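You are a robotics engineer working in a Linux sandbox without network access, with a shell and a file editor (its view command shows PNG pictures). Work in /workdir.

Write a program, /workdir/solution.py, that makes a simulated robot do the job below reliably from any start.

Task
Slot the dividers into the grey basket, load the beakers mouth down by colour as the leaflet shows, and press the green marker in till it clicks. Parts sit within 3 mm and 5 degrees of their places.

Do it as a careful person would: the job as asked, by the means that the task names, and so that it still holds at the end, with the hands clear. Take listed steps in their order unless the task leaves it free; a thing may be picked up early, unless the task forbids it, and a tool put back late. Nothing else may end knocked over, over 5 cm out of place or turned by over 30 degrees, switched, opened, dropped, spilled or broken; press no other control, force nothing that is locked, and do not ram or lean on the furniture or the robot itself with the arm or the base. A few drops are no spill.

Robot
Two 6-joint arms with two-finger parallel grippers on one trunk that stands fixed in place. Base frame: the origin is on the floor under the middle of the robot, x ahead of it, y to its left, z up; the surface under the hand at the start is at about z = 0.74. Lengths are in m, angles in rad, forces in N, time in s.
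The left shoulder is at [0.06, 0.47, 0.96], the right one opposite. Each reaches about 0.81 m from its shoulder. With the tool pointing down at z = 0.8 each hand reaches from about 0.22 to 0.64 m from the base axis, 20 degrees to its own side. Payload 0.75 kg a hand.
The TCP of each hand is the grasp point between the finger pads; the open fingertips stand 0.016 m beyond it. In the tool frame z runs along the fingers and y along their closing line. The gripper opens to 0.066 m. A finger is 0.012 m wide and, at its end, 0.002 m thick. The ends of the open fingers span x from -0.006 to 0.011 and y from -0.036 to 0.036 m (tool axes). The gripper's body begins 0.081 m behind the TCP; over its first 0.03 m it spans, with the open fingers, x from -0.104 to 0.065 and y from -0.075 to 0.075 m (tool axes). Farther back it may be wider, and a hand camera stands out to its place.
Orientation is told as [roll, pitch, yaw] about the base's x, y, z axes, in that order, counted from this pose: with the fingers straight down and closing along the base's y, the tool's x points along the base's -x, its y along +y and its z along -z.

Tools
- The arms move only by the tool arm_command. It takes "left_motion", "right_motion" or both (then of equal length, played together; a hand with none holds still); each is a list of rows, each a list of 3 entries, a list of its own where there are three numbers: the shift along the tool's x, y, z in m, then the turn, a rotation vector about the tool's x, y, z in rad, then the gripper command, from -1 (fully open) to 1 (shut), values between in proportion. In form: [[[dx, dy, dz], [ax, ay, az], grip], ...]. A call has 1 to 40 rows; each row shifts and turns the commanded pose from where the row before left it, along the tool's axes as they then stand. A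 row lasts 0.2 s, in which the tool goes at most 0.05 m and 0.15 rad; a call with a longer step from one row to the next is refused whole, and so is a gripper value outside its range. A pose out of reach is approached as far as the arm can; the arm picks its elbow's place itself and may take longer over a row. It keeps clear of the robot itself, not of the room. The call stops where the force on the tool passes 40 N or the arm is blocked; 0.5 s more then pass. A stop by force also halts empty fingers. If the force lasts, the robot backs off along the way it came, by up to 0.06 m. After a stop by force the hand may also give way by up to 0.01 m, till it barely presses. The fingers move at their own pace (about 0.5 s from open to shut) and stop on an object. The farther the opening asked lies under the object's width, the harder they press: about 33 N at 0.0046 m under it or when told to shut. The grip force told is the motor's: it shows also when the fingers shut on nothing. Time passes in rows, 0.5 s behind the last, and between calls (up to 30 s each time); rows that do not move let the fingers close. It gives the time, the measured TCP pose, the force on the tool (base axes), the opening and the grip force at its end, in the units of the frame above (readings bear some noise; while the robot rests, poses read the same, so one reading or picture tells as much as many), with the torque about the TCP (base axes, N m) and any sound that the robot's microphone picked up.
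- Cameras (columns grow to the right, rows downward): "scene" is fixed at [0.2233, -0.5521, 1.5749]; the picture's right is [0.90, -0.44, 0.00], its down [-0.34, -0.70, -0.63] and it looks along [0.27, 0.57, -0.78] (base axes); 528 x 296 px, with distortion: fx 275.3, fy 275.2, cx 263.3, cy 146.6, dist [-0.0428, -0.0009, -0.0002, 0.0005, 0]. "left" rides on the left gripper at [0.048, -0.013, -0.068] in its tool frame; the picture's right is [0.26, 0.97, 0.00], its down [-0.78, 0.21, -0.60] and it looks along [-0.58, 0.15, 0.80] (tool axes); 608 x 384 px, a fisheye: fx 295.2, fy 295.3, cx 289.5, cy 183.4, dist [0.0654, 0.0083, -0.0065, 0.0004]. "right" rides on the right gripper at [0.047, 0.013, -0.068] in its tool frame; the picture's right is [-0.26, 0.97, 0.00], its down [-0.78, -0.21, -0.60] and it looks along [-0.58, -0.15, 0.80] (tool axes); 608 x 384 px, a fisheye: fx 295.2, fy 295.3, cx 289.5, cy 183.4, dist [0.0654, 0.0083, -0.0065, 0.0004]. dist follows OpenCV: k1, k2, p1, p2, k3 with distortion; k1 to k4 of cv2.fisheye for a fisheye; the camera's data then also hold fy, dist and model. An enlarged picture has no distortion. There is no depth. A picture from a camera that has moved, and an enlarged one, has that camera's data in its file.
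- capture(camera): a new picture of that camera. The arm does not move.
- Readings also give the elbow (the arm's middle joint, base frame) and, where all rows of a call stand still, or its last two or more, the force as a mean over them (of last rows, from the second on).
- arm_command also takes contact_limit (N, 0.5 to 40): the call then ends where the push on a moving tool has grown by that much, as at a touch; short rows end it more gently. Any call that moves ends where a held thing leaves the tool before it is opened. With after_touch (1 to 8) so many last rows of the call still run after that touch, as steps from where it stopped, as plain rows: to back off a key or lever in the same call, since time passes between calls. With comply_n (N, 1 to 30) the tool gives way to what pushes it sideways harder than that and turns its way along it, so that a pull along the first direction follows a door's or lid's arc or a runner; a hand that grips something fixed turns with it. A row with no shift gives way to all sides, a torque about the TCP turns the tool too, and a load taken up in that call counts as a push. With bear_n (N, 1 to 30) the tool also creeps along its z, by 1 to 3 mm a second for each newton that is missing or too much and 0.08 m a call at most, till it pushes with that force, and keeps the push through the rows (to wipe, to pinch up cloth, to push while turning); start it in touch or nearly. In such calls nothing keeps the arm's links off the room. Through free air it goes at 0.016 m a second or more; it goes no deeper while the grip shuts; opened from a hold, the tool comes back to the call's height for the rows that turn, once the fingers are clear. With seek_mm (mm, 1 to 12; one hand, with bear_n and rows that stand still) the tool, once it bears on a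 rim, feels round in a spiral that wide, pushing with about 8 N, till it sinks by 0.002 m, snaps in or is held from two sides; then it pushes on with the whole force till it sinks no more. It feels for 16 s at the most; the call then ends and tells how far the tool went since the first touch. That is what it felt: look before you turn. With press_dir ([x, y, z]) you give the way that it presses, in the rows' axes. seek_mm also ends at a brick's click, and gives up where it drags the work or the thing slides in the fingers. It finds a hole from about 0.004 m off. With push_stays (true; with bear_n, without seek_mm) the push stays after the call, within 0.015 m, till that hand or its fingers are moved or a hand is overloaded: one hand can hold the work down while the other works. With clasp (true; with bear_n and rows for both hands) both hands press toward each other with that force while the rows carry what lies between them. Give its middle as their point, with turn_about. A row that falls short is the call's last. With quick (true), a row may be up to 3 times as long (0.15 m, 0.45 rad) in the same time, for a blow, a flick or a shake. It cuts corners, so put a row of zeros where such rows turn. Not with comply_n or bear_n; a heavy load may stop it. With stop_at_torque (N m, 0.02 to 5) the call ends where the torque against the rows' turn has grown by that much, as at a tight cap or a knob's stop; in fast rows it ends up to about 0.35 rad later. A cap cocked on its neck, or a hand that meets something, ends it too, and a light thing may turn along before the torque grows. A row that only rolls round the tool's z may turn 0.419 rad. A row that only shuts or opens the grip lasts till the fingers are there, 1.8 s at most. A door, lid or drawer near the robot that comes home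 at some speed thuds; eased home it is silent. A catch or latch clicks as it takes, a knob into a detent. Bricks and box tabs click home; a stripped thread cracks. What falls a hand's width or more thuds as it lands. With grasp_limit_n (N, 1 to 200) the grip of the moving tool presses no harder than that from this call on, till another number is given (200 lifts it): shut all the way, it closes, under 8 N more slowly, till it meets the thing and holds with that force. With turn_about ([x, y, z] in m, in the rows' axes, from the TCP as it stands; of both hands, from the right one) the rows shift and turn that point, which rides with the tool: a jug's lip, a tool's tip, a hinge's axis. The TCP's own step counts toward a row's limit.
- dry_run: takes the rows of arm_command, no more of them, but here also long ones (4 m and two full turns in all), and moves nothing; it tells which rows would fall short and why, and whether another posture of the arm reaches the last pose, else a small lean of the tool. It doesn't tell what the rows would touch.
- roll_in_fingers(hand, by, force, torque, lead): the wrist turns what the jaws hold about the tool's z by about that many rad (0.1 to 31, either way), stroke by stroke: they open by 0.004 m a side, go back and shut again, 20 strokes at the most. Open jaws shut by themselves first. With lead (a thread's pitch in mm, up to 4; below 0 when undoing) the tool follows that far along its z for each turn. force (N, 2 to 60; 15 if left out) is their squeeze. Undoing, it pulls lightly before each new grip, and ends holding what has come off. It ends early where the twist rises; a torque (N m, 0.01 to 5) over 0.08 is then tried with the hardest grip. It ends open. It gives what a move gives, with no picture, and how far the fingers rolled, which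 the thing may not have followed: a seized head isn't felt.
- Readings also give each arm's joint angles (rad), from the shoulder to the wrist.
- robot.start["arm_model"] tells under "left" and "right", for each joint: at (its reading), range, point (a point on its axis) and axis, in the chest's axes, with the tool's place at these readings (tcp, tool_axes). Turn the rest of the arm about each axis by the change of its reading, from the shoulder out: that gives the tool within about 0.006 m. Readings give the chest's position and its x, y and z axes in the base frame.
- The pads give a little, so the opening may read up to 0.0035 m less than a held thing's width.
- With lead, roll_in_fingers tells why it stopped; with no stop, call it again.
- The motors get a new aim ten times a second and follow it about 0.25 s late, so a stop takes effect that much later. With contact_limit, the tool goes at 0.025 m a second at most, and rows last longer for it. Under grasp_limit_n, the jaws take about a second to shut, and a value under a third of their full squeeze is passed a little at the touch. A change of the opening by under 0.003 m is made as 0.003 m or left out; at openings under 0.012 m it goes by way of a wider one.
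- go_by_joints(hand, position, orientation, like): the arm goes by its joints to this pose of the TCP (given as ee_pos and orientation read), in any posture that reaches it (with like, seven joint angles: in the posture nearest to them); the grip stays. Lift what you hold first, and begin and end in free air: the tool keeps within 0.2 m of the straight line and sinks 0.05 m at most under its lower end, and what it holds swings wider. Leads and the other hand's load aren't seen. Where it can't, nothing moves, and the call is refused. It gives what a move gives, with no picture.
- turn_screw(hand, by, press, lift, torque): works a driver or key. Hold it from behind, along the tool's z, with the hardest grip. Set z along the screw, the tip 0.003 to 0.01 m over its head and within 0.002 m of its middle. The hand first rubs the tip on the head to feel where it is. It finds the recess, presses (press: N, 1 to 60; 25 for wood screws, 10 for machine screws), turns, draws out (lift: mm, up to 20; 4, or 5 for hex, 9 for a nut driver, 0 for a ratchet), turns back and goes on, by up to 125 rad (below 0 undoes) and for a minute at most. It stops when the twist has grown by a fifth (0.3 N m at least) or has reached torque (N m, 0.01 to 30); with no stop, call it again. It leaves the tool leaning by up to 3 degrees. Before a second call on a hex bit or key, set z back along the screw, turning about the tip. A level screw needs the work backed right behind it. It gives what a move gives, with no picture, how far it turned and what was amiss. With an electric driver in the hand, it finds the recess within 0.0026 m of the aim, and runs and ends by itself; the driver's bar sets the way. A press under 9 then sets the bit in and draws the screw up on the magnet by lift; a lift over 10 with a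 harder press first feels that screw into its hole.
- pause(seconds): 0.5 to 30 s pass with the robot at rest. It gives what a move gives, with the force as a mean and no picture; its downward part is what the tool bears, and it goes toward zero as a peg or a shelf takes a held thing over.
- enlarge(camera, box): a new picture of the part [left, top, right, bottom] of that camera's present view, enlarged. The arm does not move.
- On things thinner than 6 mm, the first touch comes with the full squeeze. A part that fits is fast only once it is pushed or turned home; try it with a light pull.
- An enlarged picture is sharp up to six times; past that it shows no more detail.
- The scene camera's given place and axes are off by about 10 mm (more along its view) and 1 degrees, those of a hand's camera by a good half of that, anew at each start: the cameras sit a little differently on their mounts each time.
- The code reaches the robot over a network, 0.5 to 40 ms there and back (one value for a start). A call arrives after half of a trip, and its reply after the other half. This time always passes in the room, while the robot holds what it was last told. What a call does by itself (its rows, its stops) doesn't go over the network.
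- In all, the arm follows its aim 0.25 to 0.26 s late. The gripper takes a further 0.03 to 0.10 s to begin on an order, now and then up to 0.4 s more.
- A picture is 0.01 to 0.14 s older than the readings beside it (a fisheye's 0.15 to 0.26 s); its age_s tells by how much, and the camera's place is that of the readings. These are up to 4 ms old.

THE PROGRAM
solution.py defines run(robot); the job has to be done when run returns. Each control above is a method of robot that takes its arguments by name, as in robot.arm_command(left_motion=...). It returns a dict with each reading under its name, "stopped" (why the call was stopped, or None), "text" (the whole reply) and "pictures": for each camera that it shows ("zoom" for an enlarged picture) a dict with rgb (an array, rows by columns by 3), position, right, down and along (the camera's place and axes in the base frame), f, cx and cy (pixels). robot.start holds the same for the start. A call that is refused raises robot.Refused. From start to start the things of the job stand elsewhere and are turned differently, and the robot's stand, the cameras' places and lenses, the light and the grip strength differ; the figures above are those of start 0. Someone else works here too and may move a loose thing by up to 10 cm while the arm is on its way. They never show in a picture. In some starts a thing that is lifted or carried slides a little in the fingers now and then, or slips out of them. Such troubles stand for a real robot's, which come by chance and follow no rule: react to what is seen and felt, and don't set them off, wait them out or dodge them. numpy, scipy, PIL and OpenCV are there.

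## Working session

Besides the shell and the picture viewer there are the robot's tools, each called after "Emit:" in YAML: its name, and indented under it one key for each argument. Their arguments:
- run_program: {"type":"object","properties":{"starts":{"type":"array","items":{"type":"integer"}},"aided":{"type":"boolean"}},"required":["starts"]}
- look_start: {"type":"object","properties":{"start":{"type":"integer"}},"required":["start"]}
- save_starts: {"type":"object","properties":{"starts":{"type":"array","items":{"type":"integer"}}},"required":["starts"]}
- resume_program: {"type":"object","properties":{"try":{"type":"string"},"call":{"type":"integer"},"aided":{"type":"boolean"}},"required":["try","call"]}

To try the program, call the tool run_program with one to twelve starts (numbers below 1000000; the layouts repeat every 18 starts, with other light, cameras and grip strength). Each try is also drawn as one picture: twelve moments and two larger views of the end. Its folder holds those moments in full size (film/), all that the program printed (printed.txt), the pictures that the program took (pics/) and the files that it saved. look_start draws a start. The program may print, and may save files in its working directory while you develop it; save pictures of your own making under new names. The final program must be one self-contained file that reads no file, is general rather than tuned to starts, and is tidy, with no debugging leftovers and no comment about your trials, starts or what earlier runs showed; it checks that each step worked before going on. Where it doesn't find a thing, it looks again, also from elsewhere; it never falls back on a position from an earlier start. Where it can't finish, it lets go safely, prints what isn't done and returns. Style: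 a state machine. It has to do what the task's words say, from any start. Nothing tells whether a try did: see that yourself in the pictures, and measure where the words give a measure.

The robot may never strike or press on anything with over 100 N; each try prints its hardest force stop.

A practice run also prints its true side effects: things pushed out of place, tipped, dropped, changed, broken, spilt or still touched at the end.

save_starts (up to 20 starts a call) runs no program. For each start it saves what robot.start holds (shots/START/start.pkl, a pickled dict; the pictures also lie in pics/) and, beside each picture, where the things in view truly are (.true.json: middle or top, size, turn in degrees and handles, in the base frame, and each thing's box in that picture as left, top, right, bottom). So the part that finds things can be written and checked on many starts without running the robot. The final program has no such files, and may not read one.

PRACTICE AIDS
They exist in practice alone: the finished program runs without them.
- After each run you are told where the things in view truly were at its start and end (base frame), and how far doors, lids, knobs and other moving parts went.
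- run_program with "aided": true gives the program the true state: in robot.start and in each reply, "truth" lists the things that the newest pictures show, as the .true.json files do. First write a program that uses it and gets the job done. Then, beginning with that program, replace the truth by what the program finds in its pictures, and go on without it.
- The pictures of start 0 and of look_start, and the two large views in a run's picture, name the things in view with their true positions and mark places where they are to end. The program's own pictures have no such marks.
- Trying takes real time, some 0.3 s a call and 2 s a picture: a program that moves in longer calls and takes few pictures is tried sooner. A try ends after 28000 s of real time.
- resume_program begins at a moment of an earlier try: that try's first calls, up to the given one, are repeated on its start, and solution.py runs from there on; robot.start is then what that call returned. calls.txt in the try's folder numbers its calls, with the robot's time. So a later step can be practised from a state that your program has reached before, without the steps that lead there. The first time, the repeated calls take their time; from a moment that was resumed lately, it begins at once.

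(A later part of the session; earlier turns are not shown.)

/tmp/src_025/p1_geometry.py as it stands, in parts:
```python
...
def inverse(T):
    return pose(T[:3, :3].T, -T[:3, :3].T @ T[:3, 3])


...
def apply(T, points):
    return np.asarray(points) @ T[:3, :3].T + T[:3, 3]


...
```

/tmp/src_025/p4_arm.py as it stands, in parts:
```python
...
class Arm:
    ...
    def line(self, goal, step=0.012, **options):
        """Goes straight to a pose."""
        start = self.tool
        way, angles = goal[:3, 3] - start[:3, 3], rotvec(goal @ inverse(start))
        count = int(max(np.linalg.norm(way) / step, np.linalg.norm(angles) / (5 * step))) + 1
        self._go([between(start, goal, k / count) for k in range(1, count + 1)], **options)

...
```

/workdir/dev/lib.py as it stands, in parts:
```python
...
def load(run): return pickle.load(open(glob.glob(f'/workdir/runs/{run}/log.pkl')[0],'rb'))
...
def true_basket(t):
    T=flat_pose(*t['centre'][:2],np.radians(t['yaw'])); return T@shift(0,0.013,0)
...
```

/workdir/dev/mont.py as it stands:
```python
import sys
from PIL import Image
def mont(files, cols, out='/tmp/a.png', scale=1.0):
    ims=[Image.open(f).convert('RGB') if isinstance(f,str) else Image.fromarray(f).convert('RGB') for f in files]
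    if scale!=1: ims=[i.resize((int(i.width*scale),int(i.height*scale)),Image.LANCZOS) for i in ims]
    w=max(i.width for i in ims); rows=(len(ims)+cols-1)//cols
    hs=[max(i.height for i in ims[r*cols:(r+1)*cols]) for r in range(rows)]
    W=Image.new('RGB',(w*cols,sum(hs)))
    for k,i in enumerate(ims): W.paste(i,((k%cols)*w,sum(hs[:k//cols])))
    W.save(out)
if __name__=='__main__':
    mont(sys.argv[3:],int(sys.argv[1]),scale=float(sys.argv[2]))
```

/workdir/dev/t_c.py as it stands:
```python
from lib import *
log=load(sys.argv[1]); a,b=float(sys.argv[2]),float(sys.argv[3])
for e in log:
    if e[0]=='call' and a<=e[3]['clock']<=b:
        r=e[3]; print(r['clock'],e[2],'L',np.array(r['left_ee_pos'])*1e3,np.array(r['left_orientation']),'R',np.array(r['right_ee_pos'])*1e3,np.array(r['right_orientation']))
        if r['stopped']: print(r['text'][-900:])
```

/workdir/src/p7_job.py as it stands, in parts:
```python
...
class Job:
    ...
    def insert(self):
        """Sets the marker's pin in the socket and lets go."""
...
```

```bash
cd /workdir; awk '$1>470 && $1<680' runs/027_start110/say.txt | grep -v "sight.*0.00 0" | cut -c1-150 | head -90; cat runs/027_start110/printed.txt | tail -5
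```

```text
 474.8   sight blue beaker 0.95 155 [1. 1.] [-1.82  0.84  0.    0.    0.    0.01] True
 476.4   settle 0 [-0.12 -0.11 -0.59]
 479.8   settle 2 [-0.13  0.23 -0.1 ]
 481.2   gap 46.800000000000004 [-0.55 -0.09 -0.48 -1.53  2.36 -0.56]
 482.7 SET
 484.2   [right stopped in row 5 (right hand): the held thing left the tool; the commanded pose is now the measured one]
 484.2 TROUBLE the blue beaker has left the right hand
 484.2 RECOVER
 495.8   basket left 0.83 693 [ 0.62 -0.45 -0.    1.26  0.94 -0.78]
 495.8 CHOOSE
 495.8 SCAN
 516.5   misfit [np.float64(0.08333333333333333), np.float64(0.0125), np.float64(0.041666666666666664)]
 516.5   fallen [(np.float64(0.37), np.float64(1.47)), (np.float64(0.76), np.float64(1.61))]
 516.5 stray blue 0.76 lean 1.61 [ 392.76 -220.8   765.02]
 516.5 found blue beaker [ 422.28 -253.38  766.89]
 516.5 CHOOSE
 516.5 righting 15.5 direct inf
 516.5 move right blue beaker from [ 422.28 -253.38  766.89] to [256.06 -58.02 768.45]  tilt 1.14
 516.5 PICK
 534.4   sight blue beaker 0.86 108 [1. 1.] [ 0.39 -0.1   1.12 -3.76  6.1   0.  ] True
 536.0   settle 0 [ 0.48 -0.97 -0.73]
 537.5   [right stopped in row 5 (right hand): the force on the tool passed its limit at 47 N (the readings are from after the stop); the commanded po
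 537.5 TROUBLE the right arm was stopped on its way
 537.5 RECOVER
 553.0   basket left 0.83 692 [-0.06  0.08 -0.07  1.72  1.14  0.01]
 553.0 CHOOSE
 553.0 righting 15.6 direct inf
 553.0 move right blue beaker from [ 421.79 -252.32  766.64] to [256.06 -58.02 768.45]  tilt -1.14
 553.0 PICK
 567.7 gone yellow beaker [ 338.47 -236.97  740.  ]
 567.7   sight yellow beaker 0.90 72 [0.12 1.  ] [-2.18 -0.69  0.    0.    0.   -0.01] True
 567.7 found yellow beaker [ 384.8  -311.89  740.  ]
 569.3   sight blue beaker 0.98 141 [1. 1.] [  0.53   0.25  -0.46   5.04 -12.66  -0.01] True
 573.6   settle 3 [-0.08 -3.04 -3.41]
 578.0   settle 3 [0.64 0.34 0.72]
 579.4   gap 50.9 [  0.84   0.44   0.62  -0.34  -1.02 -11.68]
 580.9 SET
 597.6   held right 0.81 46 [ -1.21   0.41  -0.31  -2.8  -22.85   0.  ]
 600.4   settle 0 [ 0.08 -1.13  0.62]
 601.4   held right 0.96 55 [  1.54   0.76   0.69 -10.63  18.26  -0.  ]
 604.4   settle 0 [-0.4  -0.78 -1.15]
 605.4   [right right hand out of reach, approached as far as the arm can: row 2 (row 2: the arm would meet the robot's body; short by 0.004 m and 0.0
 605.4 TROUBLE the right arm was stopped on its way
 605.4 RECOVER
 623.2   basket left 0.82 684 [ 0.2  -0.15  0.05  0.98  0.11  0.32]
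 623.2 CHOOSE
 623.2 PUT_BACK
 634.8   settle 2 [-0.17 -0.46 -0.96]
 644.8 CHOOSE
 644.8 righting 12.5 direct inf
 644.8 move right blue beaker from [ 422.24 -252.5   766.51] to [278.03 -96.08 768.45]  tilt 1.54
 644.8 PICK
 662.4   sight blue beaker 0.93 93 [1. 1.] [ -0.11  -0.14  -0.19 -13.36   4.78  -0.  ] True
 664.0   settle 0 [-0.84 -1.1   0.1 ]
 667.2   settle 2 [0.17 0.58 0.22]
 668.5   gap 47.5 [-0.65  0.72 -0.01 -5.48 -1.21 -1.82]
 670.1 SET
 679.8   held right 0.81 52 [ -2.62  -0.2   -1.02   1.89 -70.03  -0.  ]
set: the blue beaker has left the right hand
pick: the right arm was stopped on its way
set: the right arm was stopped on its way
```

```bash
cd /workdir/dev; cat t_h.py; cat > t_b.py <<'EOF'
# beakers in the basket frame over time (truth)
from lib import *
run=sys.argv[1]; a,b=map(float,sys.argv[2:4]); col=sys.argv[4]
log=load(run); last=None
for e in log:
    if e[0]=='view':
        info=e[4]; t=e[1]
        tr=info.get('truth')
        if not tr or not a<=t<=b: continue
        bs=[x for x in tr if 'beaker basket' in x['name']]
        if not bs: continue
        B=true_basket(bs[0]); 
        ps=sorted([tuple(np.round(apply(inverse(B),np.array(x['centre']))[:2]*1e3,1)) for x in tr if x['name']==col+' beaker'])
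        s=' '.join('(%.1f %.1f)'%p for p in ps)+' B %s %s'%(bs[0]['centre'][:2],bs[0]['yaw'])
        if s!=last: print('%.0f'%t,s); last=s
EOF
cat wrap.py | head -70
```

```text
# t_h.py run name : history of true poses (basket frame) of things of a name within the basket
from lib import *
log=load(sys.argv[1]); name=sys.argv[2]; last={}; B=None
for e in log:
    if e[0]!='view' or not e[5]: continue
    for t in e[5]:
        if 'basket' in t['name']: B=true_basket(t); bb=(tuple(t['centre']),t['yaw'])
    if B is None: continue
    if last.get('b')!=bb: print('%.1f basket'%e[4]['clock'],bb); last['b']=bb
    for t in e[5]:
        if name in t['name']:
            p=apply(inverse(B),t['centre'])*1e3
            if abs(p[0])<130 and abs(p[1])<150 and p[2]<60:
                k=(t['name'],round(p[0]/75),round(p[1]/70))
                if k not in last or np.abs(last[k]-p).max()>0.9:
                    print('%.1f'%e[4]['clock'],t['name'],np.round(p,1),t['tilt']); last[k]=p


# ---- development only: log of everything ----
import pickle, traceback, time as _time, sys as _sys
LOG = []
def note(*a):
    LOG.append(('note',) + a)
_look = Arm.look
def _logged_look(self, box=None):
    v = _look(self, box)
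    LOG.append(('view', self.side, _sys._getframe(1).f_code.co_name + '/' + _sys._getframe(2).f_code.co_name, SPY.picture, dict(pose=v.pose.copy(), mount=self.mount.copy(), gap=self.gap, q=self.q.copy(), tool=self.tool, clock=self.reply['clock'], parts=[(p.name, p.T.copy()) for p in SCENE[0].parts], others=[(a.side, a.tool, a.gap) for a in SCENE[0].arms]), SPY.truth))
    return v
Arm.look = _logged_look
SCENE = []
_init = Scene.__init__
def _scene_init(self, robot):
    _init(self, robot); SCENE[:] = [self]
Scene.__init__ = _scene_init
class Spy:
    def __init__(s, robot):
        s.robot, s.start, s.Refused = robot, robot.start, robot.Refused
        s.truth = robot.start.get('truth'); s.picture = None; s.clock = 0; s.known = {}
    def __getattr__(s, name):
        f = getattr(s.robot, name)
        def call(**kw):
            if s.clock > 3300: raise RuntimeError('too long')
            r = f(**kw)
            if r.get('pictures'):
                s.picture = dict(list(r['pictures'].values())[0]); s.truth = r.get('truth')
                s.picture['rgb'] = cv2.imencode('.png', s.picture['rgb'])[1]
            else:
                s.clock = r.get('clock', s.clock)
                LOG.append(('call', name, {k: (v if 'motion' not in k else len(v)) for k, v in kw.items()}, {k: v for k, v in r.items() if k not in ('pictures', 'truth')}))
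                extra = [l for l in r['text'].split('\n') if l.split(':')[0].split('_')[0].split(' ')[0] not in ('clock', 'left', 'right', 'chest', 'stops') or 'short' in l]
                if extra or r.get('stopped'): say('  [%s %s]' % (list(kw)[0][:5], ' | '.join(extra)[:200]))
            return r
        return call
_lines = []
def say(*a):
    np.set_printoptions(precision=2, suppress=True, linewidth=200)
    _lines.append('%6.1f ' % SPY.clock + ' '.join(str(x) for x in a)); note('say', _lines[-1])
    if a[0] in ('placed', 'RECOVER') and SPY.start.get('truth'): _truth()
def _truth():
    t = SPY.robot.capture(camera='scene').get('truth') or []
    note('truth', t); return t
def _verdict():
    t = _truth(); old = [x for e in LOG[::-1] if e[0] == 'view' and e[5] for x in e[5]][:400]
    b = [x for x in t + old if 'basket' in x['name']][0]
    B = flat_pose(*b['centre'][:2], np.radians(b['yaw'])) @ shift(0, 0.013, 0); out = []
    for seat in SEATS:
        c, k = seat.name.split(); up = {'divider': 0.022, 'beaker': 0.044, 'marker': 0.0025}[k]
        want = apply(B @ seat.T, up * UP); x = next((x for x in t + old if c in x['name'] and k in x['name'] and np.linalg.norm(x['centre'] - want) < 0.02), None)
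        tilt = x and min(x['tilt'], 180 - x['tilt'])
        out.append('?' if x is None else '%.1f%s%s' % (1e3 * np.linalg.norm(x['centre'] - want), '/%d' % tilt if tilt > 1 else '', '' if any(x is y for y in t) else 'o'))
    say('TRUTH', ' '.join(out))
_run = run
def run(robot):
    global SPY
    SPY = Spy(robot); t0 = _time.time()
    try:
        _run(SPY)
    except Exception:
        say(traceback.format_exc()); print(traceback.format_exc()[-600:])
    finally:
        if robot.start.get('truth'):
            try: _verdict()
            except Exception: say(traceback.format_exc())
        say('wall %.0f' % (_time.time() - t0))
        LOG.append(('start', {k: v for k, v in robot.start.items() if k != 'pictures'}))
        pickle.dump(LOG, open('log.pkl', 'wb')); open('say.txt', 'w').write('\n'.join(_lines) + '\n')
```

```bash
cd /workdir/dev; rm t_b.py; for s in 165 147; do echo == $s; python3 t_h.py 027_start$s red | awk '$1>1280' | head -40; grep -E "^ *1[3-5][0-9][0-9].[0-9] (PRESS|NUDGE|INSERT|INSPECT|CHOOSE)" ../runs/027_start$s/say.txt | tr '\n' ' '; done
```

```text
== 165
1306.3 red beaker [  1.2 -69.   50. ] 180
1401.2 red beaker [ 74.9 -69.8  50. ] 180
1401.2 red beaker [-75.  -70.1  50. ] 180
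1482.2 basket ((0.483, 0.05, 0.766), 70.0)
1482.2 red beaker [ 75. -73.  50.] 180
1482.2 red beaker [-75.3 -72.3  50. ] 180
1482.2 red beaker [  1.3 -72.1  50. ] 180
1572.1 red beaker [ -0.7 -69.6  50. ] 180
1623.5 red beaker [ 74.9 -69.8  50. ] 180
1706.8 red beaker [-74.7 -67.9  50. ] 180
1306.3 CHOOSE 1306.3 INSPECT 1340.6 CHOOSE 1363.9 INSERT 1405.7 PRESS 1450.2 CHOOSE 1450.2 NUDGE 1482.2 CHOOSE 1482.2 INSPECT 1513.0 CHOOSE 1572.1 CHOOSE == 147
1283.0 red beaker [-74.8 -69.7  50. ] 180
1347.4 red beaker [ -1.6 -68.   50. ] 180
1401.5 red beaker [  0.1 -69.5  50. ] 180
1484.6 basket ((0.415, 0.077, 0.766), 67.0)
1484.6 red beaker [ -0.9 -69.9  50. ] 180
1574.9 basket ((0.483, 0.047, 0.766), 67.0)
1574.9 red beaker [ 75.2 -72.3  50. ] 180
1574.9 red beaker [-74.9 -72.   50. ] 180
1574.9 red beaker [  0.3 -72.6  50. ] 180
1660.4 red beaker [ 75.8 -68.8  50. ] 180
1744.2 red beaker [  0.8 -71.3  50. ] 180
1347.4 CHOOSE 1401.5 CHOOSE 1401.5 INSPECT 1427.2 CHOOSE 1451.4 INSERT 1489.2 PRESS 1540.2 CHOOSE 1540.2 NUDGE 1574.9 CHOOSE 1574.9 INSPECT 
```

```bash
cd /workdir/dev; for s in 123 141 165 147; do echo == $s; t=$(grep -m1 NUDGE ../runs/027_start$s/say.txt | awk '{print $1}'); grep -E "returns|basket away" ../runs/027_start$s/say.txt | head -3; python3 t_h.py 027_start$s beaker | awk -v t=$t '$1>t && $1<t+50' | head -12; done; t=$(grep -m1 NUDGE ../runs/027_start165/say.txt | awk '{print $1}'); python3 t_c.py 027_start165 1464 1480 | cut -c1-200
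```

```text
== 123
1660.6 basket away [-29.45  62.84] -17.033259507732385
1660.6 returns [  inf -2.6  -3.11   inf   inf]
1693.5 basket away [-36.49  23.51] -16.68179082640854
1693.5 basket ((0.486, 0.069, 0.766), 5.0)
1693.5 blue beaker [73.6 70.9 50. ] 180
1693.5 red beaker [ 75.3 -70.8  50. ] 180
1693.5 red beaker [-74.4 -71.7  50. ] 180
1693.5 red beaker [ -0.2 -72.2  50. ] 180
== 141
1547.8 basket away [-43.95  48.85] -21.640431387997765
1547.8 returns [  inf -3.87 -0.85   inf   inf]
1578.8 basket away [-2.   31.66] -21.707454231770118
1578.8 basket ((0.514, 0.09, 0.766), 0.0)
1578.8 blue beaker [ 0. 70. 50.] 180
1578.8 blue beaker [74. 72. 50.] 180
1578.8 blue beaker [-76.  68.  50.] 180
1578.8 yellow beaker [ 0. -1. 50.] 180
1578.8 yellow beaker [-74.   0.  50.] 180
1578.8 red beaker [-75. -69.  50.] 180
1578.8 red beaker [ 75. -72.  50.] 180
== 165
1450.2 basket away [13.81 91.35] 15.921467068592245
1450.2 returns [  inf -1.62 -6.39   inf   inf]
1482.2 basket away [31.74 24.56] 15.8245941276238
1465.2 blue beaker [74.9 70.7 50. ] 180
1482.2 basket ((0.483, 0.05, 0.766), 70.0)
1482.2 blue beaker [-74.4  71.6  50. ] 180
1482.2 blue beaker [ 1.2 71.5 50. ] 180
1482.2 yellow beaker [-75.7   2.   50. ] 180
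1482.2 yellow beaker [ 1.5  0.3 50. ] 180
1482.2 red beaker [ 75. -73.  50.] 180
1482.2 red beaker [-75.3 -72.3  50. ] 180
1482.2 red beaker [  1.3 -72.1  50. ] 180
== 147
1540.2 basket away [13.51 94.65] 12.935946250926474
1540.2 returns [ inf -6.9  inf]
1574.9 basket away [30.41 22.37] 13.104355547164255
1574.9 basket ((0.483, 0.047, 0.766), 67.0)
1574.9 blue beaker [74.1 68.4 50. ] 180
1574.9 yellow beaker [-74.    0.1  50. ] 180
1574.9 red beaker [ 75.2 -72.3  50. ] 180
1574.9 red beaker [-74.9 -72.   50. ] 180
1574.9 red beaker [  0.3 -72.6  50. ] 180
1464.2 {'left_motion': 7} L [282.6 132.5 875.4] [ 0.03 -0.27 -0.41] R [ 363.  -468.7 1012.1] [-0.01 -0.04 -0.06]
1465.2 {'seconds': 0.5} L [282.4 132.6 875.1] [ 0.03 -0.27 -0.41] R [ 363.  -468.7 1012.1] [-0.01 -0.04 -0.06]
1467.9 {'left_motion': 10} L [282.1 132.6 786.7] [ 0.02 -0.28 -0.41] R [ 362.8 -468.8 1012.2] [-0.01 -0.04 -0.06]
1474.9 {'left_motion': 32} L [362.4 101.1 786.3] [ 0.02 -0.28 -0.41] R [ 362.9 -468.8 1012.5] [-0.01 -0.04 -0.06]
1476.2 {'left_motion': 4} L [347.1 107.  787. ] [ 0.02 -0.28 -0.42] R [ 362.9 -468.8 1012.6] [-0.01 -0.04 -0.06]
1479.2 {'left_motion': 12} L [344.4 106.9 956.7] [ 0.01 -0.28 -0.43] R [ 362.8 -468.9 1012.7] [-0.01 -0.04 -0.06]
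```

```bash
cd /workdir; grep -n -E " 146[4-9]\.| 147[0-9]\." runs/027_start165/calls.txt | head; head -3 runs/027_start165/calls.txt; cp solution.py /tmp/sol_027.py
cat > dev/x7_push.py <<'EOF'
import numpy as np
from scipy.spatial.transform import Rotation
STEP, DOWN, LENGTH = 0.001, 0.0, 0.085
def run(robot):
    def truth():
        t = robot.capture(camera='scene')['truth']
        g = lambda c: np.array([x['centre'][:2] for x in t if x['name'] == c + ' beaker'])
        b = [x for x in t if 'basket' in x['name']][0]; a = np.radians(b['yaw']); y = np.array([-np.sin(a), np.cos(a)])
        print(b['centre'], b['yaw'], {c: (len(g(c)), round(float((g(c).mean(0) - b['centre'][:2]) @ y * 1e3 - 13), 1)) for c in ('blue', 'yellow', 'red') if len(g(c))})
        return y
    r = robot.pause(seconds=0.5)
    R = Rotation.from_euler('xyz', r['left_orientation']).as_matrix() @ np.diag([-1, 1, -1])
    def go(v, n):
        rows = [[(R.T @ np.array(v) / n).tolist(), [0, 0, 0], -1.0]] * n
        for i in range(0, n, 40):
            r = robot.arm_command(left_motion=rows[i:i + 40])
            print(r['left_ee_pos'], r['left_ft_force'], r['stopped'])
    way = np.array([np.sin(np.radians(70)), -np.cos(np.radians(70)), 0])
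    if DOWN: go([0, 0, -DOWN], 4)
    go(way * LENGTH, int(LENGTH / STEP))
    go(-way * 0.025, 4); go([0, 0, 0.18], 10); go([-0.05, 0.25, 0], 10)
    truth()
EOF
cp dev/x7_push.py solution.py
```

```text
1047:1047 1464.2 s arm_command
1048:1048 1465.2 s pause
1049:1049 1465.3 s capture
1050:1050 1467.9 s arm_command
1051:1051 1474.9 s arm_command
1052:1052 1476.2 s arm_command
1053:1053 1479.2 s arm_command
1 3.5 s arm_command
2 6.4 s arm_command
3 7.2 s arm_command
```

Emit:
resume_program:
  try: "027_start165"
  call: 1050
  aided: true

```text
start 165: the program ran to its end; ended at 1494 s after 8 calls; force stops 0; side effects: none; picture: runs/028_start165/film.png
truly, at the start (base frame, m): grey beaker basket middle [0.482, 0.007, 0.766], turned 54.0 degrees; long black divider middle [0.454, 0.299, 0.768], turned -72.0 degrees; short white divider middle [0.503, 0.315, 0.768], turned 108.0 degrees; long black divider middle [0.553, 0.331, 0.768], turned -72.0 degrees; short white divider middle [0.602, 0.347, 0.768], turned 108.0 degrees; blue beaker middle [0.394, -0.22, 0.784], turned 100.0 degrees; blue beaker middle [0.499, -0.283, 0.784], turned 103.0 degrees; blue beaker middle [0.566, -0.375, 0.784], turned 103.0 degrees; yellow beaker middle [0.367, -0.303, 0.784], turned 89.0 degrees; yellow beaker middle [0.483, -0.415, 0.784], turned 86.0 degrees; yellow beaker middle [0.605, -0.206, 0.784], turned 94.0 degrees; red beaker middle [0.341, -0.426, 0.784], turned 78.0 degrees; red beaker middle [0.481, -0.205, 0.784], turned 90.0 degrees; red beaker middle [0.593, -0.291, 0.784], turned 95.0 degrees; green marker middle [0.295, 0.247, 0.756], turned -102.0 degrees; marker block middle [0.295, 0.247, 0.747], turned -102.0 degrees
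truly, at the end (base frame, m): grey beaker basket middle [0.48, 0.052, 0.766], turned 69.0 degrees; long black divider middle [0.501, 0.044, 0.768], turned 69.0 degrees; short white divider middle [0.481, 0.091, 0.768], turned 160.0 degrees; long black divider middle [0.435, 0.068, 0.768], turned -111.0 degrees; short white divider middle [0.455, 0.021, 0.768], turned 159.0 degrees; blue beaker middle [0.375, 0.011, 0.79], turned 124.0 degrees; blue beaker middle [0.427, 0.151, 0.79], turned 161.0 degrees; blue beaker middle [0.401, 0.081, 0.79], turned 149.0 degrees; yellow beaker middle [0.44, -0.015, 0.79], turned 79.0 degrees; yellow beaker middle [0.494, 0.127, 0.79], turned 110.0 degrees; yellow beaker middle [0.467, 0.057, 0.79], turned 128.0 degrees; red beaker middle [0.564, 0.101, 0.79], turned 148.0 degrees; red beaker middle [0.51, -0.04, 0.79], turned 80.0 degrees; red beaker middle [0.537, 0.031, 0.79], turned 154.0 degrees; green marker middle [0.583, 0.013, 0.795], turned 90.0 degrees; marker block middle [0.295, 0.247, 0.747], turned -102.0 degrees
[0.3157, 0.1233, 0.784] [-4.5, 3.7, 2.6] None
[0.3555, 0.1102, 0.7822] [-5.5, 4.6, 1.4] None
[0.3616, 0.108, 0.7827] [-4.1, 4.9, 0.9] None
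[0.34, 0.1204, 0.7693] [2.9, -3.7, -2.6] None
[0.3401, 0.1184, 0.9449] [0.5, 0.3, -2.5] None
[0.2935, 0.3639, 0.9611] [3.6, -1.6, -0.4] None
[0.48, 0.052, 0.766] 69.0 {'blue': (3, 71.1), 'yellow': (3, 0.7), 'red': (3, -73.9)}
```

```bash
cd /workdir; sed -i 's/^STEP, DOWN, LENGTH = .*/STEP, DOWN, LENGTH = 0.012, 0.0, 0.09/' solution.py
```

```text
(no output)
```

Emit:
resume_program:
  try: "027_start165"
  call: 1050
  aided: true

```text
start 165: the program ran to its end; ended at 1477 s after 6 calls; force stops 0; side effects: none; picture: runs/029_start165/film.png
truly, at the start (base frame, m): grey beaker basket middle [0.482, 0.007, 0.766], turned 54.0 degrees; long black divider middle [0.454, 0.299, 0.768], turned -72.0 degrees; short white divider middle [0.503, 0.315, 0.768], turned 108.0 degrees; long black divider middle [0.553, 0.331, 0.768], turned -72.0 degrees; short white divider middle [0.602, 0.347, 0.768], turned 108.0 degrees; blue beaker middle [0.394, -0.22, 0.784], turned 100.0 degrees; blue beaker middle [0.499, -0.283, 0.784], turned 103.0 degrees; blue beaker middle [0.566, -0.375, 0.784], turned 103.0 degrees; yellow beaker middle [0.367, -0.303, 0.784], turned 89.0 degrees; yellow beaker middle [0.483, -0.415, 0.784], turned 86.0 degrees; yellow beaker middle [0.605, -0.206, 0.784], turned 94.0 degrees; red beaker middle [0.341, -0.426, 0.784], turned 78.0 degrees; red beaker middle [0.481, -0.205, 0.784], turned 90.0 degrees; red beaker middle [0.593, -0.291, 0.784], turned 95.0 degrees; green marker middle [0.295, 0.247, 0.756], turned -102.0 degrees; marker block middle [0.295, 0.247, 0.747], turned -102.0 degrees
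truly, at the end (base frame, m): grey beaker basket middle [0.48, 0.052, 0.766], turned 69.0 degrees; long black divider middle [0.501, 0.044, 0.768], turned 70.0 degrees; short white divider middle [0.481, 0.091, 0.768], turned 159.0 degrees; long black divider middle [0.435, 0.069, 0.768], turned -111.0 degrees; short white divider middle [0.455, 0.021, 0.768], turned 159.0 degrees; blue beaker middle [0.374, 0.011, 0.79], turned 124.0 degrees; blue beaker middle [0.428, 0.151, 0.79], turned 160.0 degrees; blue beaker middle [0.401, 0.082, 0.79], turned 149.0 degrees; yellow beaker middle [0.44, -0.014, 0.79], turned 79.0 degrees; yellow beaker middle [0.494, 0.127, 0.79], turned 109.0 degrees; yellow beaker middle [0.468, 0.057, 0.79], turned 128.0 degrees; red beaker middle [0.559, 0.103, 0.79], turned 148.0 degrees; red beaker middle [0.506, -0.038, 0.79], turned 80.0 degrees; red beaker middle [0.533, 0.033, 0.79], turned 154.0 degrees; green marker middle [0.583, 0.014, 0.795], turned 90.0 degrees; marker block middle [0.295, 0.247, 0.747], turned -102.0 degrees
[0.3601, 0.1056, 0.7833] [-4.5, 3.7, 1.2] None
[0.3403, 0.1178, 0.77] [3.1, -4.2, -1.5] None
[0.3406, 0.1149, 0.9449] [-0.8, 0.8, -2.0] None
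[0.292, 0.3598, 0.9651] [2.9, -2.1, -0.3] None
[0.48, 0.052, 0.766] 69.0 {'blue': (3, 71.3), 'yellow': (3, 0.5), 'red': (3, -69.1)}
```

```bash
cd /workdir; sed -i 's/^STEP, DOWN, LENGTH = .*/STEP, DOWN, LENGTH = 0.003, 0.018, 0.09/' solution.py
```

```text
(no output)
```

Emit:
resume_program:
  try: "027_start165"
  call: 1050
  aided: true

```text
start 165: the program ran to its end; ended at 1483 s after 7 calls; force stops 0; side effects: none; picture: runs/030_start165/film.png
truly, at the start (base frame, m): grey beaker basket middle [0.482, 0.007, 0.766], turned 54.0 degrees; long black divider middle [0.454, 0.299, 0.768], turned -72.0 degrees; short white divider middle [0.503, 0.315, 0.768], turned 108.0 degrees; long black divider middle [0.553, 0.331, 0.768], turned -72.0 degrees; short white divider middle [0.602, 0.347, 0.768], turned 108.0 degrees; blue beaker middle [0.394, -0.22, 0.784], turned 100.0 degrees; blue beaker middle [0.499, -0.283, 0.784], turned 103.0 degrees; blue beaker middle [0.566, -0.375, 0.784], turned 103.0 degrees; yellow beaker middle [0.367, -0.303, 0.784], turned 89.0 degrees; yellow beaker middle [0.483, -0.415, 0.784], turned 86.0 degrees; yellow beaker middle [0.605, -0.206, 0.784], turned 94.0 degrees; red beaker middle [0.341, -0.426, 0.784], turned 78.0 degrees; red beaker middle [0.481, -0.205, 0.784], turned 90.0 degrees; red beaker middle [0.593, -0.291, 0.784], turned 95.0 degrees; green marker middle [0.295, 0.247, 0.756], turned -102.0 degrees; marker block middle [0.295, 0.247, 0.747], turned -102.0 degrees
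truly, at the end (base frame, m): grey beaker basket middle [0.481, 0.05, 0.766], turned 69.0 degrees; long black divider middle [0.502, 0.042, 0.768], turned 69.0 degrees; short white divider middle [0.482, 0.089, 0.768], turned 159.0 degrees; long black divider middle [0.436, 0.067, 0.768], turned -111.0 degrees; short white divider middle [0.456, 0.019, 0.768], turned 159.0 degrees; blue beaker middle [0.376, 0.009, 0.79], turned 124.0 degrees; blue beaker middle [0.429, 0.149, 0.79], turned 160.0 degrees; blue beaker middle [0.402, 0.08, 0.79], turned 149.0 degrees; yellow beaker middle [0.442, -0.016, 0.79], turned 79.0 degrees; yellow beaker middle [0.495, 0.125, 0.79], turned 109.0 degrees; yellow beaker middle [0.469, 0.055, 0.79], turned 128.0 degrees; red beaker middle [0.564, 0.099, 0.79], turned 148.0 degrees; red beaker middle [0.512, -0.042, 0.79], turned 80.0 degrees; red beaker middle [0.538, 0.03, 0.79], turned 154.0 degrees; green marker middle [0.584, 0.012, 0.795], turned 90.0 degrees; marker block middle [0.295, 0.247, 0.747], turned -102.0 degrees
[0.2818, 0.1335, 0.77] [-0.3, -0.8, 1.8] None
[0.3609, 0.1052, 0.7664] [-5.3, 4.1, 1.5] None
[0.3443, 0.1172, 0.7569] [2.6, -2.9, -0.8] None
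[0.34, 0.1156, 0.9308] [-0.2, -0.5, -2.9] None
[0.2936, 0.361, 0.9449] [1.9, -1.9, -0.6] None
[0.481, 0.05, 0.766] 69.0 {'blue': (3, 71.0), 'yellow': (3, 0.2), 'red': (3, -73.7)}
```

```bash
cd /workdir; sed -i 's/^STEP, DOWN, LENGTH = .*/STEP, DOWN, LENGTH = 0.007, 0.0, 0.09/' solution.py
```

```text
(no output)
```

Emit:
resume_program:
  try: "027_start165"
  call: 1050
  aided: true

```text
start 165: the program ran to its end; ended at 1478 s after 6 calls; force stops 0; side effects: none; picture: runs/031_start165/film.png
truly, at the start (base frame, m): grey beaker basket middle [0.482, 0.007, 0.766], turned 54.0 degrees; long black divider middle [0.454, 0.299, 0.768], turned -72.0 degrees; short white divider middle [0.503, 0.315, 0.768], turned 108.0 degrees; long black divider middle [0.553, 0.331, 0.768], turned -72.0 degrees; short white divider middle [0.602, 0.347, 0.768], turned 108.0 degrees; blue beaker middle [0.394, -0.22, 0.784], turned 100.0 degrees; blue beaker middle [0.499, -0.283, 0.784], turned 103.0 degrees; blue beaker middle [0.566, -0.375, 0.784], turned 103.0 degrees; yellow beaker middle [0.367, -0.303, 0.784], turned 89.0 degrees; yellow beaker middle [0.483, -0.415, 0.784], turned 86.0 degrees; yellow beaker middle [0.605, -0.206, 0.784], turned 94.0 degrees; red beaker middle [0.341, -0.426, 0.784], turned 78.0 degrees; red beaker middle [0.481, -0.205, 0.784], turned 90.0 degrees; red beaker middle [0.593, -0.291, 0.784], turned 95.0 degrees; green marker middle [0.295, 0.247, 0.756], turned -102.0 degrees; marker block middle [0.295, 0.247, 0.747], turned -102.0 degrees
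truly, at the end (base frame, m): grey beaker basket middle [0.478, 0.052, 0.766], turned 69.0 degrees; long black divider middle [0.499, 0.044, 0.768], turned 69.0 degrees; short white divider middle [0.48, 0.091, 0.768], turned 159.0 degrees; long black divider middle [0.434, 0.069, 0.768], turned -111.0 degrees; short white divider middle [0.453, 0.022, 0.768], turned 159.0 degrees; blue beaker middle [0.373, 0.012, 0.79], turned 124.0 degrees; blue beaker middle [0.426, 0.152, 0.79], turned 160.0 degrees; blue beaker middle [0.399, 0.082, 0.79], turned 149.0 degrees; yellow beaker middle [0.438, -0.014, 0.79], turned 79.0 degrees; yellow beaker middle [0.492, 0.127, 0.79], turned 109.0 degrees; yellow beaker middle [0.466, 0.058, 0.79], turned 127.0 degrees; red beaker middle [0.558, 0.103, 0.79], turned 148.0 degrees; red beaker middle [0.504, -0.038, 0.79], turned 80.0 degrees; red beaker middle [0.531, 0.033, 0.79], turned 154.0 degrees; green marker middle [0.581, 0.014, 0.795], turned 90.0 degrees; marker block middle [0.295, 0.247, 0.747], turned -102.0 degrees
[0.3586, 0.1065, 0.7829] [-4.8, 3.8, 2.7] None
[0.34, 0.1182, 0.7701] [3.1, -4.2, -1.6] None
[0.3413, 0.1142, 0.9445] [-0.8, 0.8, -2.0] None
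[0.2922, 0.3598, 0.9649] [2.9, -2.1, -0.3] None
[0.478, 0.052, 0.766] 69.0 {'blue': (3, 71.2), 'yellow': (3, 0.6), 'red': (3, -69.4)}
```

```bash
cd /workdir; sed -i 's/^STEP, DOWN, LENGTH = .*/STEP, DOWN, LENGTH = 0.018, 0.0, 0.0901/' solution.py
```

```text
(no output)
```

Emit:
resume_program:
  try: "027_start165"
  call: 1050
  aided: true

```text
start 165: the program ran to its end; ended at 1477 s after 6 calls; force stops 0; side effects: none; picture: runs/032_start165/film.png
truly, at the start (base frame, m): grey beaker basket middle [0.482, 0.007, 0.766], turned 54.0 degrees; long black divider middle [0.454, 0.299, 0.768], turned -72.0 degrees; short white divider middle [0.503, 0.315, 0.768], turned 108.0 degrees; long black divider middle [0.553, 0.331, 0.768], turned -72.0 degrees; short white divider middle [0.602, 0.347, 0.768], turned 108.0 degrees; blue beaker middle [0.394, -0.22, 0.784], turned 100.0 degrees; blue beaker middle [0.499, -0.283, 0.784], turned 103.0 degrees; blue beaker middle [0.566, -0.375, 0.784], turned 103.0 degrees; yellow beaker middle [0.367, -0.303, 0.784], turned 89.0 degrees; yellow beaker middle [0.483, -0.415, 0.784], turned 86.0 degrees; yellow beaker middle [0.605, -0.206, 0.784], turned 94.0 degrees; red beaker middle [0.341, -0.426, 0.784], turned 78.0 degrees; red beaker middle [0.481, -0.205, 0.784], turned 90.0 degrees; red beaker middle [0.593, -0.291, 0.784], turned 95.0 degrees; green marker middle [0.295, 0.247, 0.756], turned -102.0 degrees; marker block middle [0.295, 0.247, 0.747], turned -102.0 degrees
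truly, at the end (base frame, m): grey beaker basket middle [0.48, 0.052, 0.766], turned 69.0 degrees; long black divider middle [0.501, 0.044, 0.768], turned 69.0 degrees; short white divider middle [0.481, 0.091, 0.768], turned 160.0 degrees; long black divider middle [0.435, 0.069, 0.768], turned -111.0 degrees; short white divider middle [0.455, 0.021, 0.768], turned 159.0 degrees; blue beaker middle [0.375, 0.011, 0.79], turned 124.0 degrees; blue beaker middle [0.427, 0.151, 0.79], turned 160.0 degrees; blue beaker middle [0.401, 0.082, 0.79], turned 149.0 degrees; yellow beaker middle [0.44, -0.014, 0.79], turned 80.0 degrees; yellow beaker middle [0.494, 0.127, 0.79], turned 109.0 degrees; yellow beaker middle [0.468, 0.057, 0.79], turned 128.0 degrees; red beaker middle [0.559, 0.103, 0.79], turned 148.0 degrees; red beaker middle [0.506, -0.038, 0.79], turned 80.0 degrees; red beaker middle [0.533, 0.033, 0.79], turned 154.0 degrees; green marker middle [0.583, 0.014, 0.795], turned 90.0 degrees; marker block middle [0.295, 0.247, 0.747], turned -102.0 degrees
[0.36, 0.1048, 0.7833] [-4.0, 3.7, 1.3] None
[0.3405, 0.1176, 0.7708] [3.1, -4.2, -1.5] None
[0.3412, 0.1143, 0.9449] [-0.7, 0.7, -2.0] None
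[0.2921, 0.3602, 0.9652] [2.5, -1.8, 0.9] None
[0.48, 0.052, 0.766] 69.0 {'blue': (3, 71.3), 'yellow': (3, 0.5), 'red': (3, -69.1)}
```

```bash
cd /workdir; cat > /tmp/e4.py <<'EOF'
import sys; sys.path.insert(0,'/workdir/dev'); from ed import sub
sub('p7','''        arm.line(move.end @ move.grasp, 0.003, free=False)
''','''        arm.line(move.end @ move.grasp, free=False)
''')
sub('p7','''        """Pushes the loaded basket back towards where it stood."""''','''        """Pushes the loaded basket back towards where it stood, in one brisk stroke so that it does not judder."""''')
EOF
python3 /tmp/e4.py; cd dev; python3 t_c.py 027_start110 516 556 | cut -c1-110; cat v.py; S=0.8 python3 v.py 027_start110 516.5 533 534.4 553 567.7 569.3
```

```text
516.5 {'seconds': 0.5} L [ 362.8  469.  1013.1] [-0.03 -0.04  0.  ] R [ 354.9 -183.8  963.8] [ 0.04  0.03 -0.5
522.1 {'right_motion': 1, 'grasp_limit_n': 200} L [ 362.6  469.1 1013.5] [-0.03 -0.04  0.  ] R [ 355.5 -183.2 
529.7 {'right_motion': 35} L [ 362.4  469.2 1013.9] [-0.03 -0.04  0.  ] R [ 408.7 -227.1  964.9] [-0.02 -0.42 
532.0 {'right_motion': 9} L [ 362.3  469.2 1014. ] [-0.03 -0.04  0.  ] R [ 410.2 -228.4  839.1] [-0.03 -0.41  
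533.0 {'seconds': 0.5} L [ 362.3  469.3 1014.1] [-0.03 -0.04  0.  ] R [ 409.9 -228.5  838.7] [-0.02 -0.41  2.1
534.4 {'seconds': 0.5} L [ 362.3  469.3 1014.2] [-0.03 -0.04  0.  ] R [ 409.5 -228.5  838.4] [-0.02 -0.41  2.1
536.0 {'right_motion': 4} L [ 362.2  469.3 1014.3] [-0.03 -0.04  0.  ] R [ 411.3 -226.6  807.1] [-0.02 -0.41  
537.5 {'right_motion': 5} L [ 362.1  469.3 1014.3] [-0.03 -0.04  0.  ] R [ 417.1 -219.9  807. ] [-0.05 -0.42  
force: [-1.1, -0.3, -1.2]
left_wrist_torque: [0.0, -0.11, 0.0]
left_finger_gap: 0.0658
left_grip_force: 0.0
left_joint angles: [-0.016, -0.202, 0.0, 1.948, 0.028, 1.354, -0.017]
left_elbow: [0.058, 0.4701, 1.266]
right_ee_pos: [0.4171, -0.2199, 0.807]
right_orientation: [-0.05, -0.419, 2.134]
right_ft_force: [-0.7, 0.2, 6.4]
right_wrist_torque: [-0.46, 0.09, -0.08]
right_finger_gap: 0.066
right_grip_force: 0.0
right_joint angles: [0.422, 0.536, 0.0, 1.756, 0.534, 0.932, -2.044]
right_elbow: [0.2469, -0.3858, 1.1869]
right joints allow a turn about the tool's z of: [5.061, -0.873]
chest position: [-0.0001, -0.0, 0.96]
chest axes: [[1.0, 0.0, 0.0001], [0.0, 1.0, -0.0001], [-0.0001, 0.0001, 1.0]]
stops so far: 1, the hardest at 47 N
stopped in row 5 (right hand): the force on the tool passed its limit at 47 N (the readings are from after the
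538.6 {'seconds': 0.5} L [ 362.2  469.3 1014.4] [-0.03 -0.04  0.  ] R [ 417.1 -220.   807.1] [-0.05 -0.42  2.1
539.6 {'seconds': 0.5} L [ 362.   469.5 1014.6] [-0.03 -0.04  0.01] R [ 417.1 -220.   807.2] [-0.05 -0.42  2.1
542.4 {'right_motion': 11} L [ 362.1  469.5 1014.8] [-0.03 -0.04  0.01] R [ 414.4 -219.7  961.8] [-0.04 -0.43 
548.5 {'right_motion': 28} L [ 362.3  469.5 1015.1] [-0.03 -0.04  0.01] R [ 370.3 -467.1 1013.4] [ 0.05 -0.04 
551.9 {'left_motion': 14} L [403.9 115.2 972.4] [-0.02 -0.01 -0.76] R [ 369.6 -467.6 1013. ] [ 0.05 -0.04 -0.1
553.0 {'seconds': 0.5} L [403.9 115.1 972.4] [-0.02 -0.01 -0.76] R [ 369.4 -467.7 1012.9] [ 0.05 -0.04 -0.1 ]
# v.py run t1 t2 ... : pictures at these times with the fits made in them
from lib import *
log=load(sys.argv[1]); V=[e for e in log if e[0]=='view']; F=fits_of(log); ims=[]
for a in sys.argv[2:]:
    t=float(a); e=min(V,key=lambda e:abs(e[4]['clock']-t)); v=view_of(e); im=bright(v.rgb,0.65).copy()
    for f in F:
        if f[0] is e:
            p=make(f[1],f[3]); v2=v; T=inverse(f[4] if len(f)>4 else v.pose)@p.T
            for u in v.project(apply(T,p.visible(v,T,[]).point)): im[int(u[1]+.5):int(u[1]+2.5),int(u[0]+.5):int(u[0]+2.5)]=(255,0,255) if 'red' not in p.name else (0,255,255)
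    cv2.putText(im,'%s %.1f'%(e[1],e[4]['clock']),(4,16),0,0.55,(0,255,0),2); ims.append(im)
mont(ims,3 if len(ims)!=4 else 2,scale=float(os.environ.get('S',0.9)))
```

View /tmp/a.png

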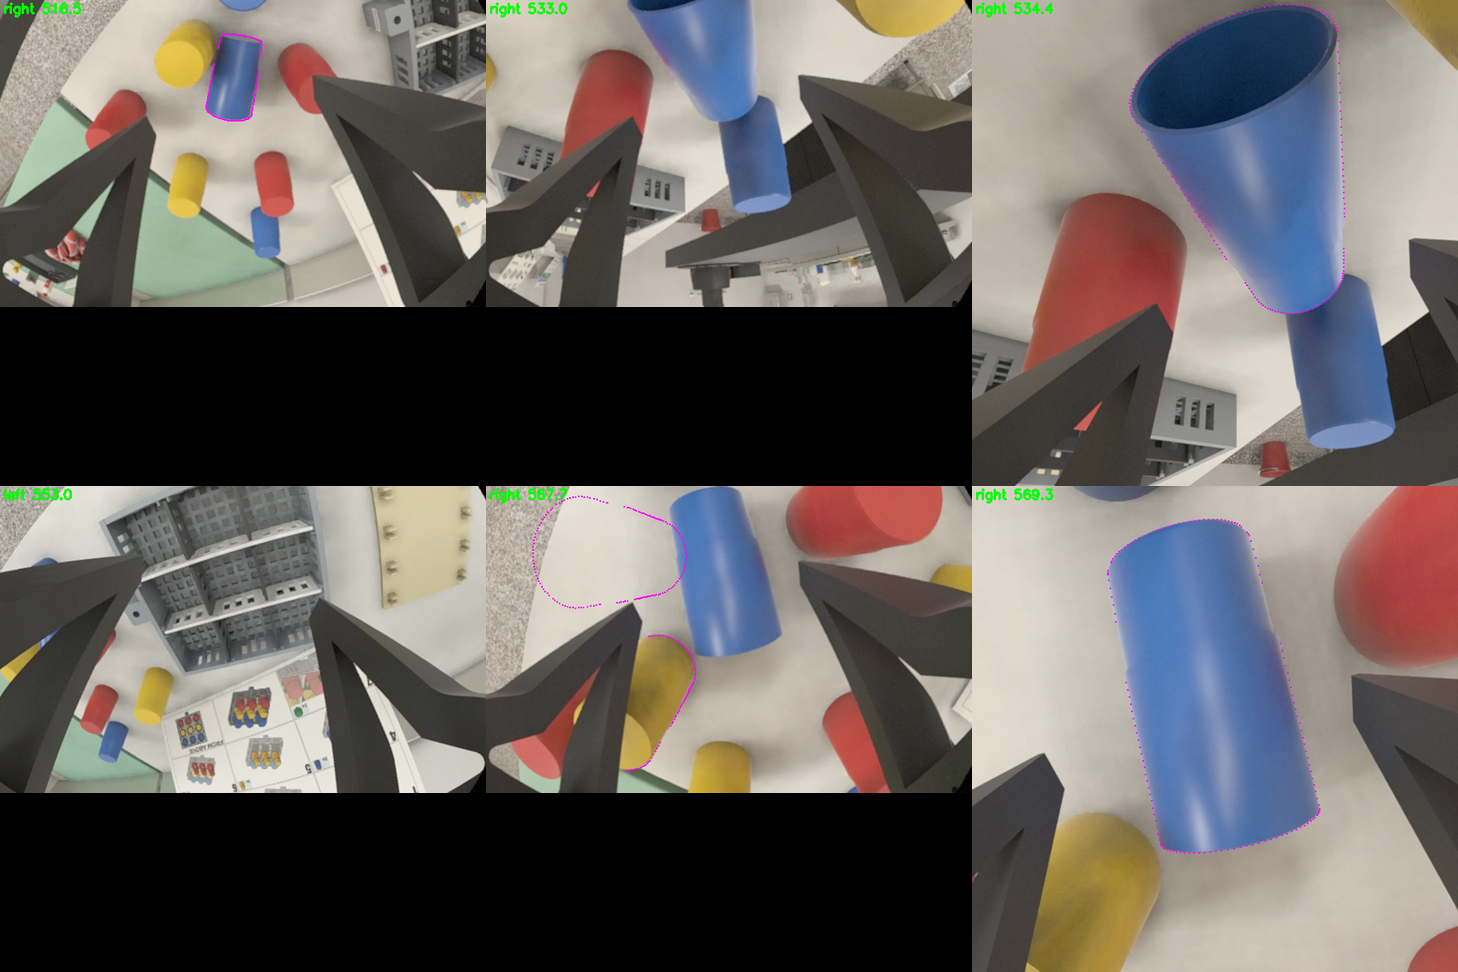

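```bash
cd /workdir/dev; cat t_r.py; python3 - <<'EOF'
from lib import *
log=load('027_start110'); last=None
for e in log:
    if e[0]=='view' and e[5] and 470<e[4]['clock']<570:
        print('%.0f'%e[4]['clock'],[t['centre'][:2] for t in e[5] if t['name']=='yellow beaker'])
for e in log:
    if e[0]=='call' and 604<e[3].get('clock',0)<606: print(e[3]['right_ee_pos'],e[3]['right_orientation'],e[3]['right_elbow'],e[3]['text'][-400:])
EOF
```

```text
from lib import *
from lay import truth_of
src=open('t_plan.py').read(); exec(src[src.index('class A'):src.index('for s in (map')])
rng=np.random.default_rng(1)
for s in map(int,sys.argv[1:]):
    st=pickle.load(open(f'/workdir/shots/{s}/start.pkl','rb')); sc=Sc(); sc.arms=sc.left,sc.right=A(st,'left'),A(st,'right'); t0=time.time()
    for t in truth_of(s):
        n=t['name']
        if 'basket' in n: sc.basket=Basket(true_basket(t))
        elif n.endswith('beaker'): sc.things.append(Beaker(n.split()[0],flat_pose(*t['centre'][:2],0)))
        elif n=='green marker': sc.things.append(Marker(flat_pose(*t['centre'][:2],0,TABLE+0.014)))
    v=View(st['pictures']['scene']); L=brink_lengths(v,lines); sc.front=lines[L.argmax()]; sc.trodden=[p.place for p in sc.things]
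    pl=Planner(sc); out=[]
    for b in [p for p in sc.things if isinstance(p,Beaker)]:
        T0=b.T; yaw=rng.uniform(-np.pi,np.pi); b.T=T0@turn(yaw)@b.on_its_side; o='%.0f/%.0f:'%(100*min(np.linalg.norm((T0[:3,3]-a.chain.shoulder)[:2]) for a in sc.arms),np.degrees(yaw))
        for k in range(3):
            m=pl.righting_move(b)
            if not m: o+='FAIL'; break
            tl=[np.degrees(np.arccos(-(T@m.grasp)[2,2])) for T in (m.start,m.end)]
            o+='%s%.0f>%.0f'%(m.arm.side[0],*tl); b.T=m.end
            if not b.toppled: break
        out.append(o); b.T=T0
    print(s,' '.join(out),'%.0fs'%(time.time()-t0))
473 [[0.343, -0.236], [0.484, -0.375], [0.578, -0.131]]
475 [[0.343, -0.236], [0.484, -0.375], [0.578, -0.131]]
533 [[0.39, -0.306], [0.484, -0.375], [0.578, -0.131]]
534 [[0.39, -0.306], [0.484, -0.375], [0.578, -0.131]]
553 [[0.391, -0.311], [0.484, -0.375], [0.578, -0.131]]
568 [[0.391, -0.311], [0.484, -0.375], [0.578, -0.131]]
569 [[0.391, -0.311], [0.484, -0.375], [0.578, -0.131]]
[0.2828, -0.0529, 0.7859] [-0.082, 0.353, 3.016] [0.135, -0.2668, 1.1761] ]
right_wrist_torque: [-0.07, 0.39, -0.04]
right_finger_gap: 0.0509
right_grip_force: 17.4
right_joint angles: [1.215, 0.59, 0.0, 1.726, -0.503, 0.721, -1.454]
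right_elbow: [0.135, -0.2668, 1.1761]
right joints allow a turn about the tool's z of: [4.363, -1.571]
chest position: [0.0, -0.0001, 0.96]
chest axes: [[1.0, 0.0, 0.0], [0.0, 1.0, 0.0], [0.0, 0.0, 1.0]]
stops so far: 1, the hardest at 47 N
[0.2828, -0.0531, 0.7853] [-0.082, 0.353, 3.016] [0.1359, -0.2669, 1.1762] 0.503, 0.721, -1.452]
right_elbow: [0.1359, -0.2669, 1.1762]
right hand out of reach, approached as far as the arm can: row 2 (row 2: the arm would meet the robot's body; short by 0.004 m and 0.0 rad)
right joints allow a turn about the tool's z of: [4.363, 0.0]
chest position: [0.0, -0.0001, 0.96]
chest axes: [[1.0, 0.0, 0.0], [0.0, 1.0, 0.0], [0.0, 0.0, 1.0]]
stops so far: 1, the hardest at 47 N
```

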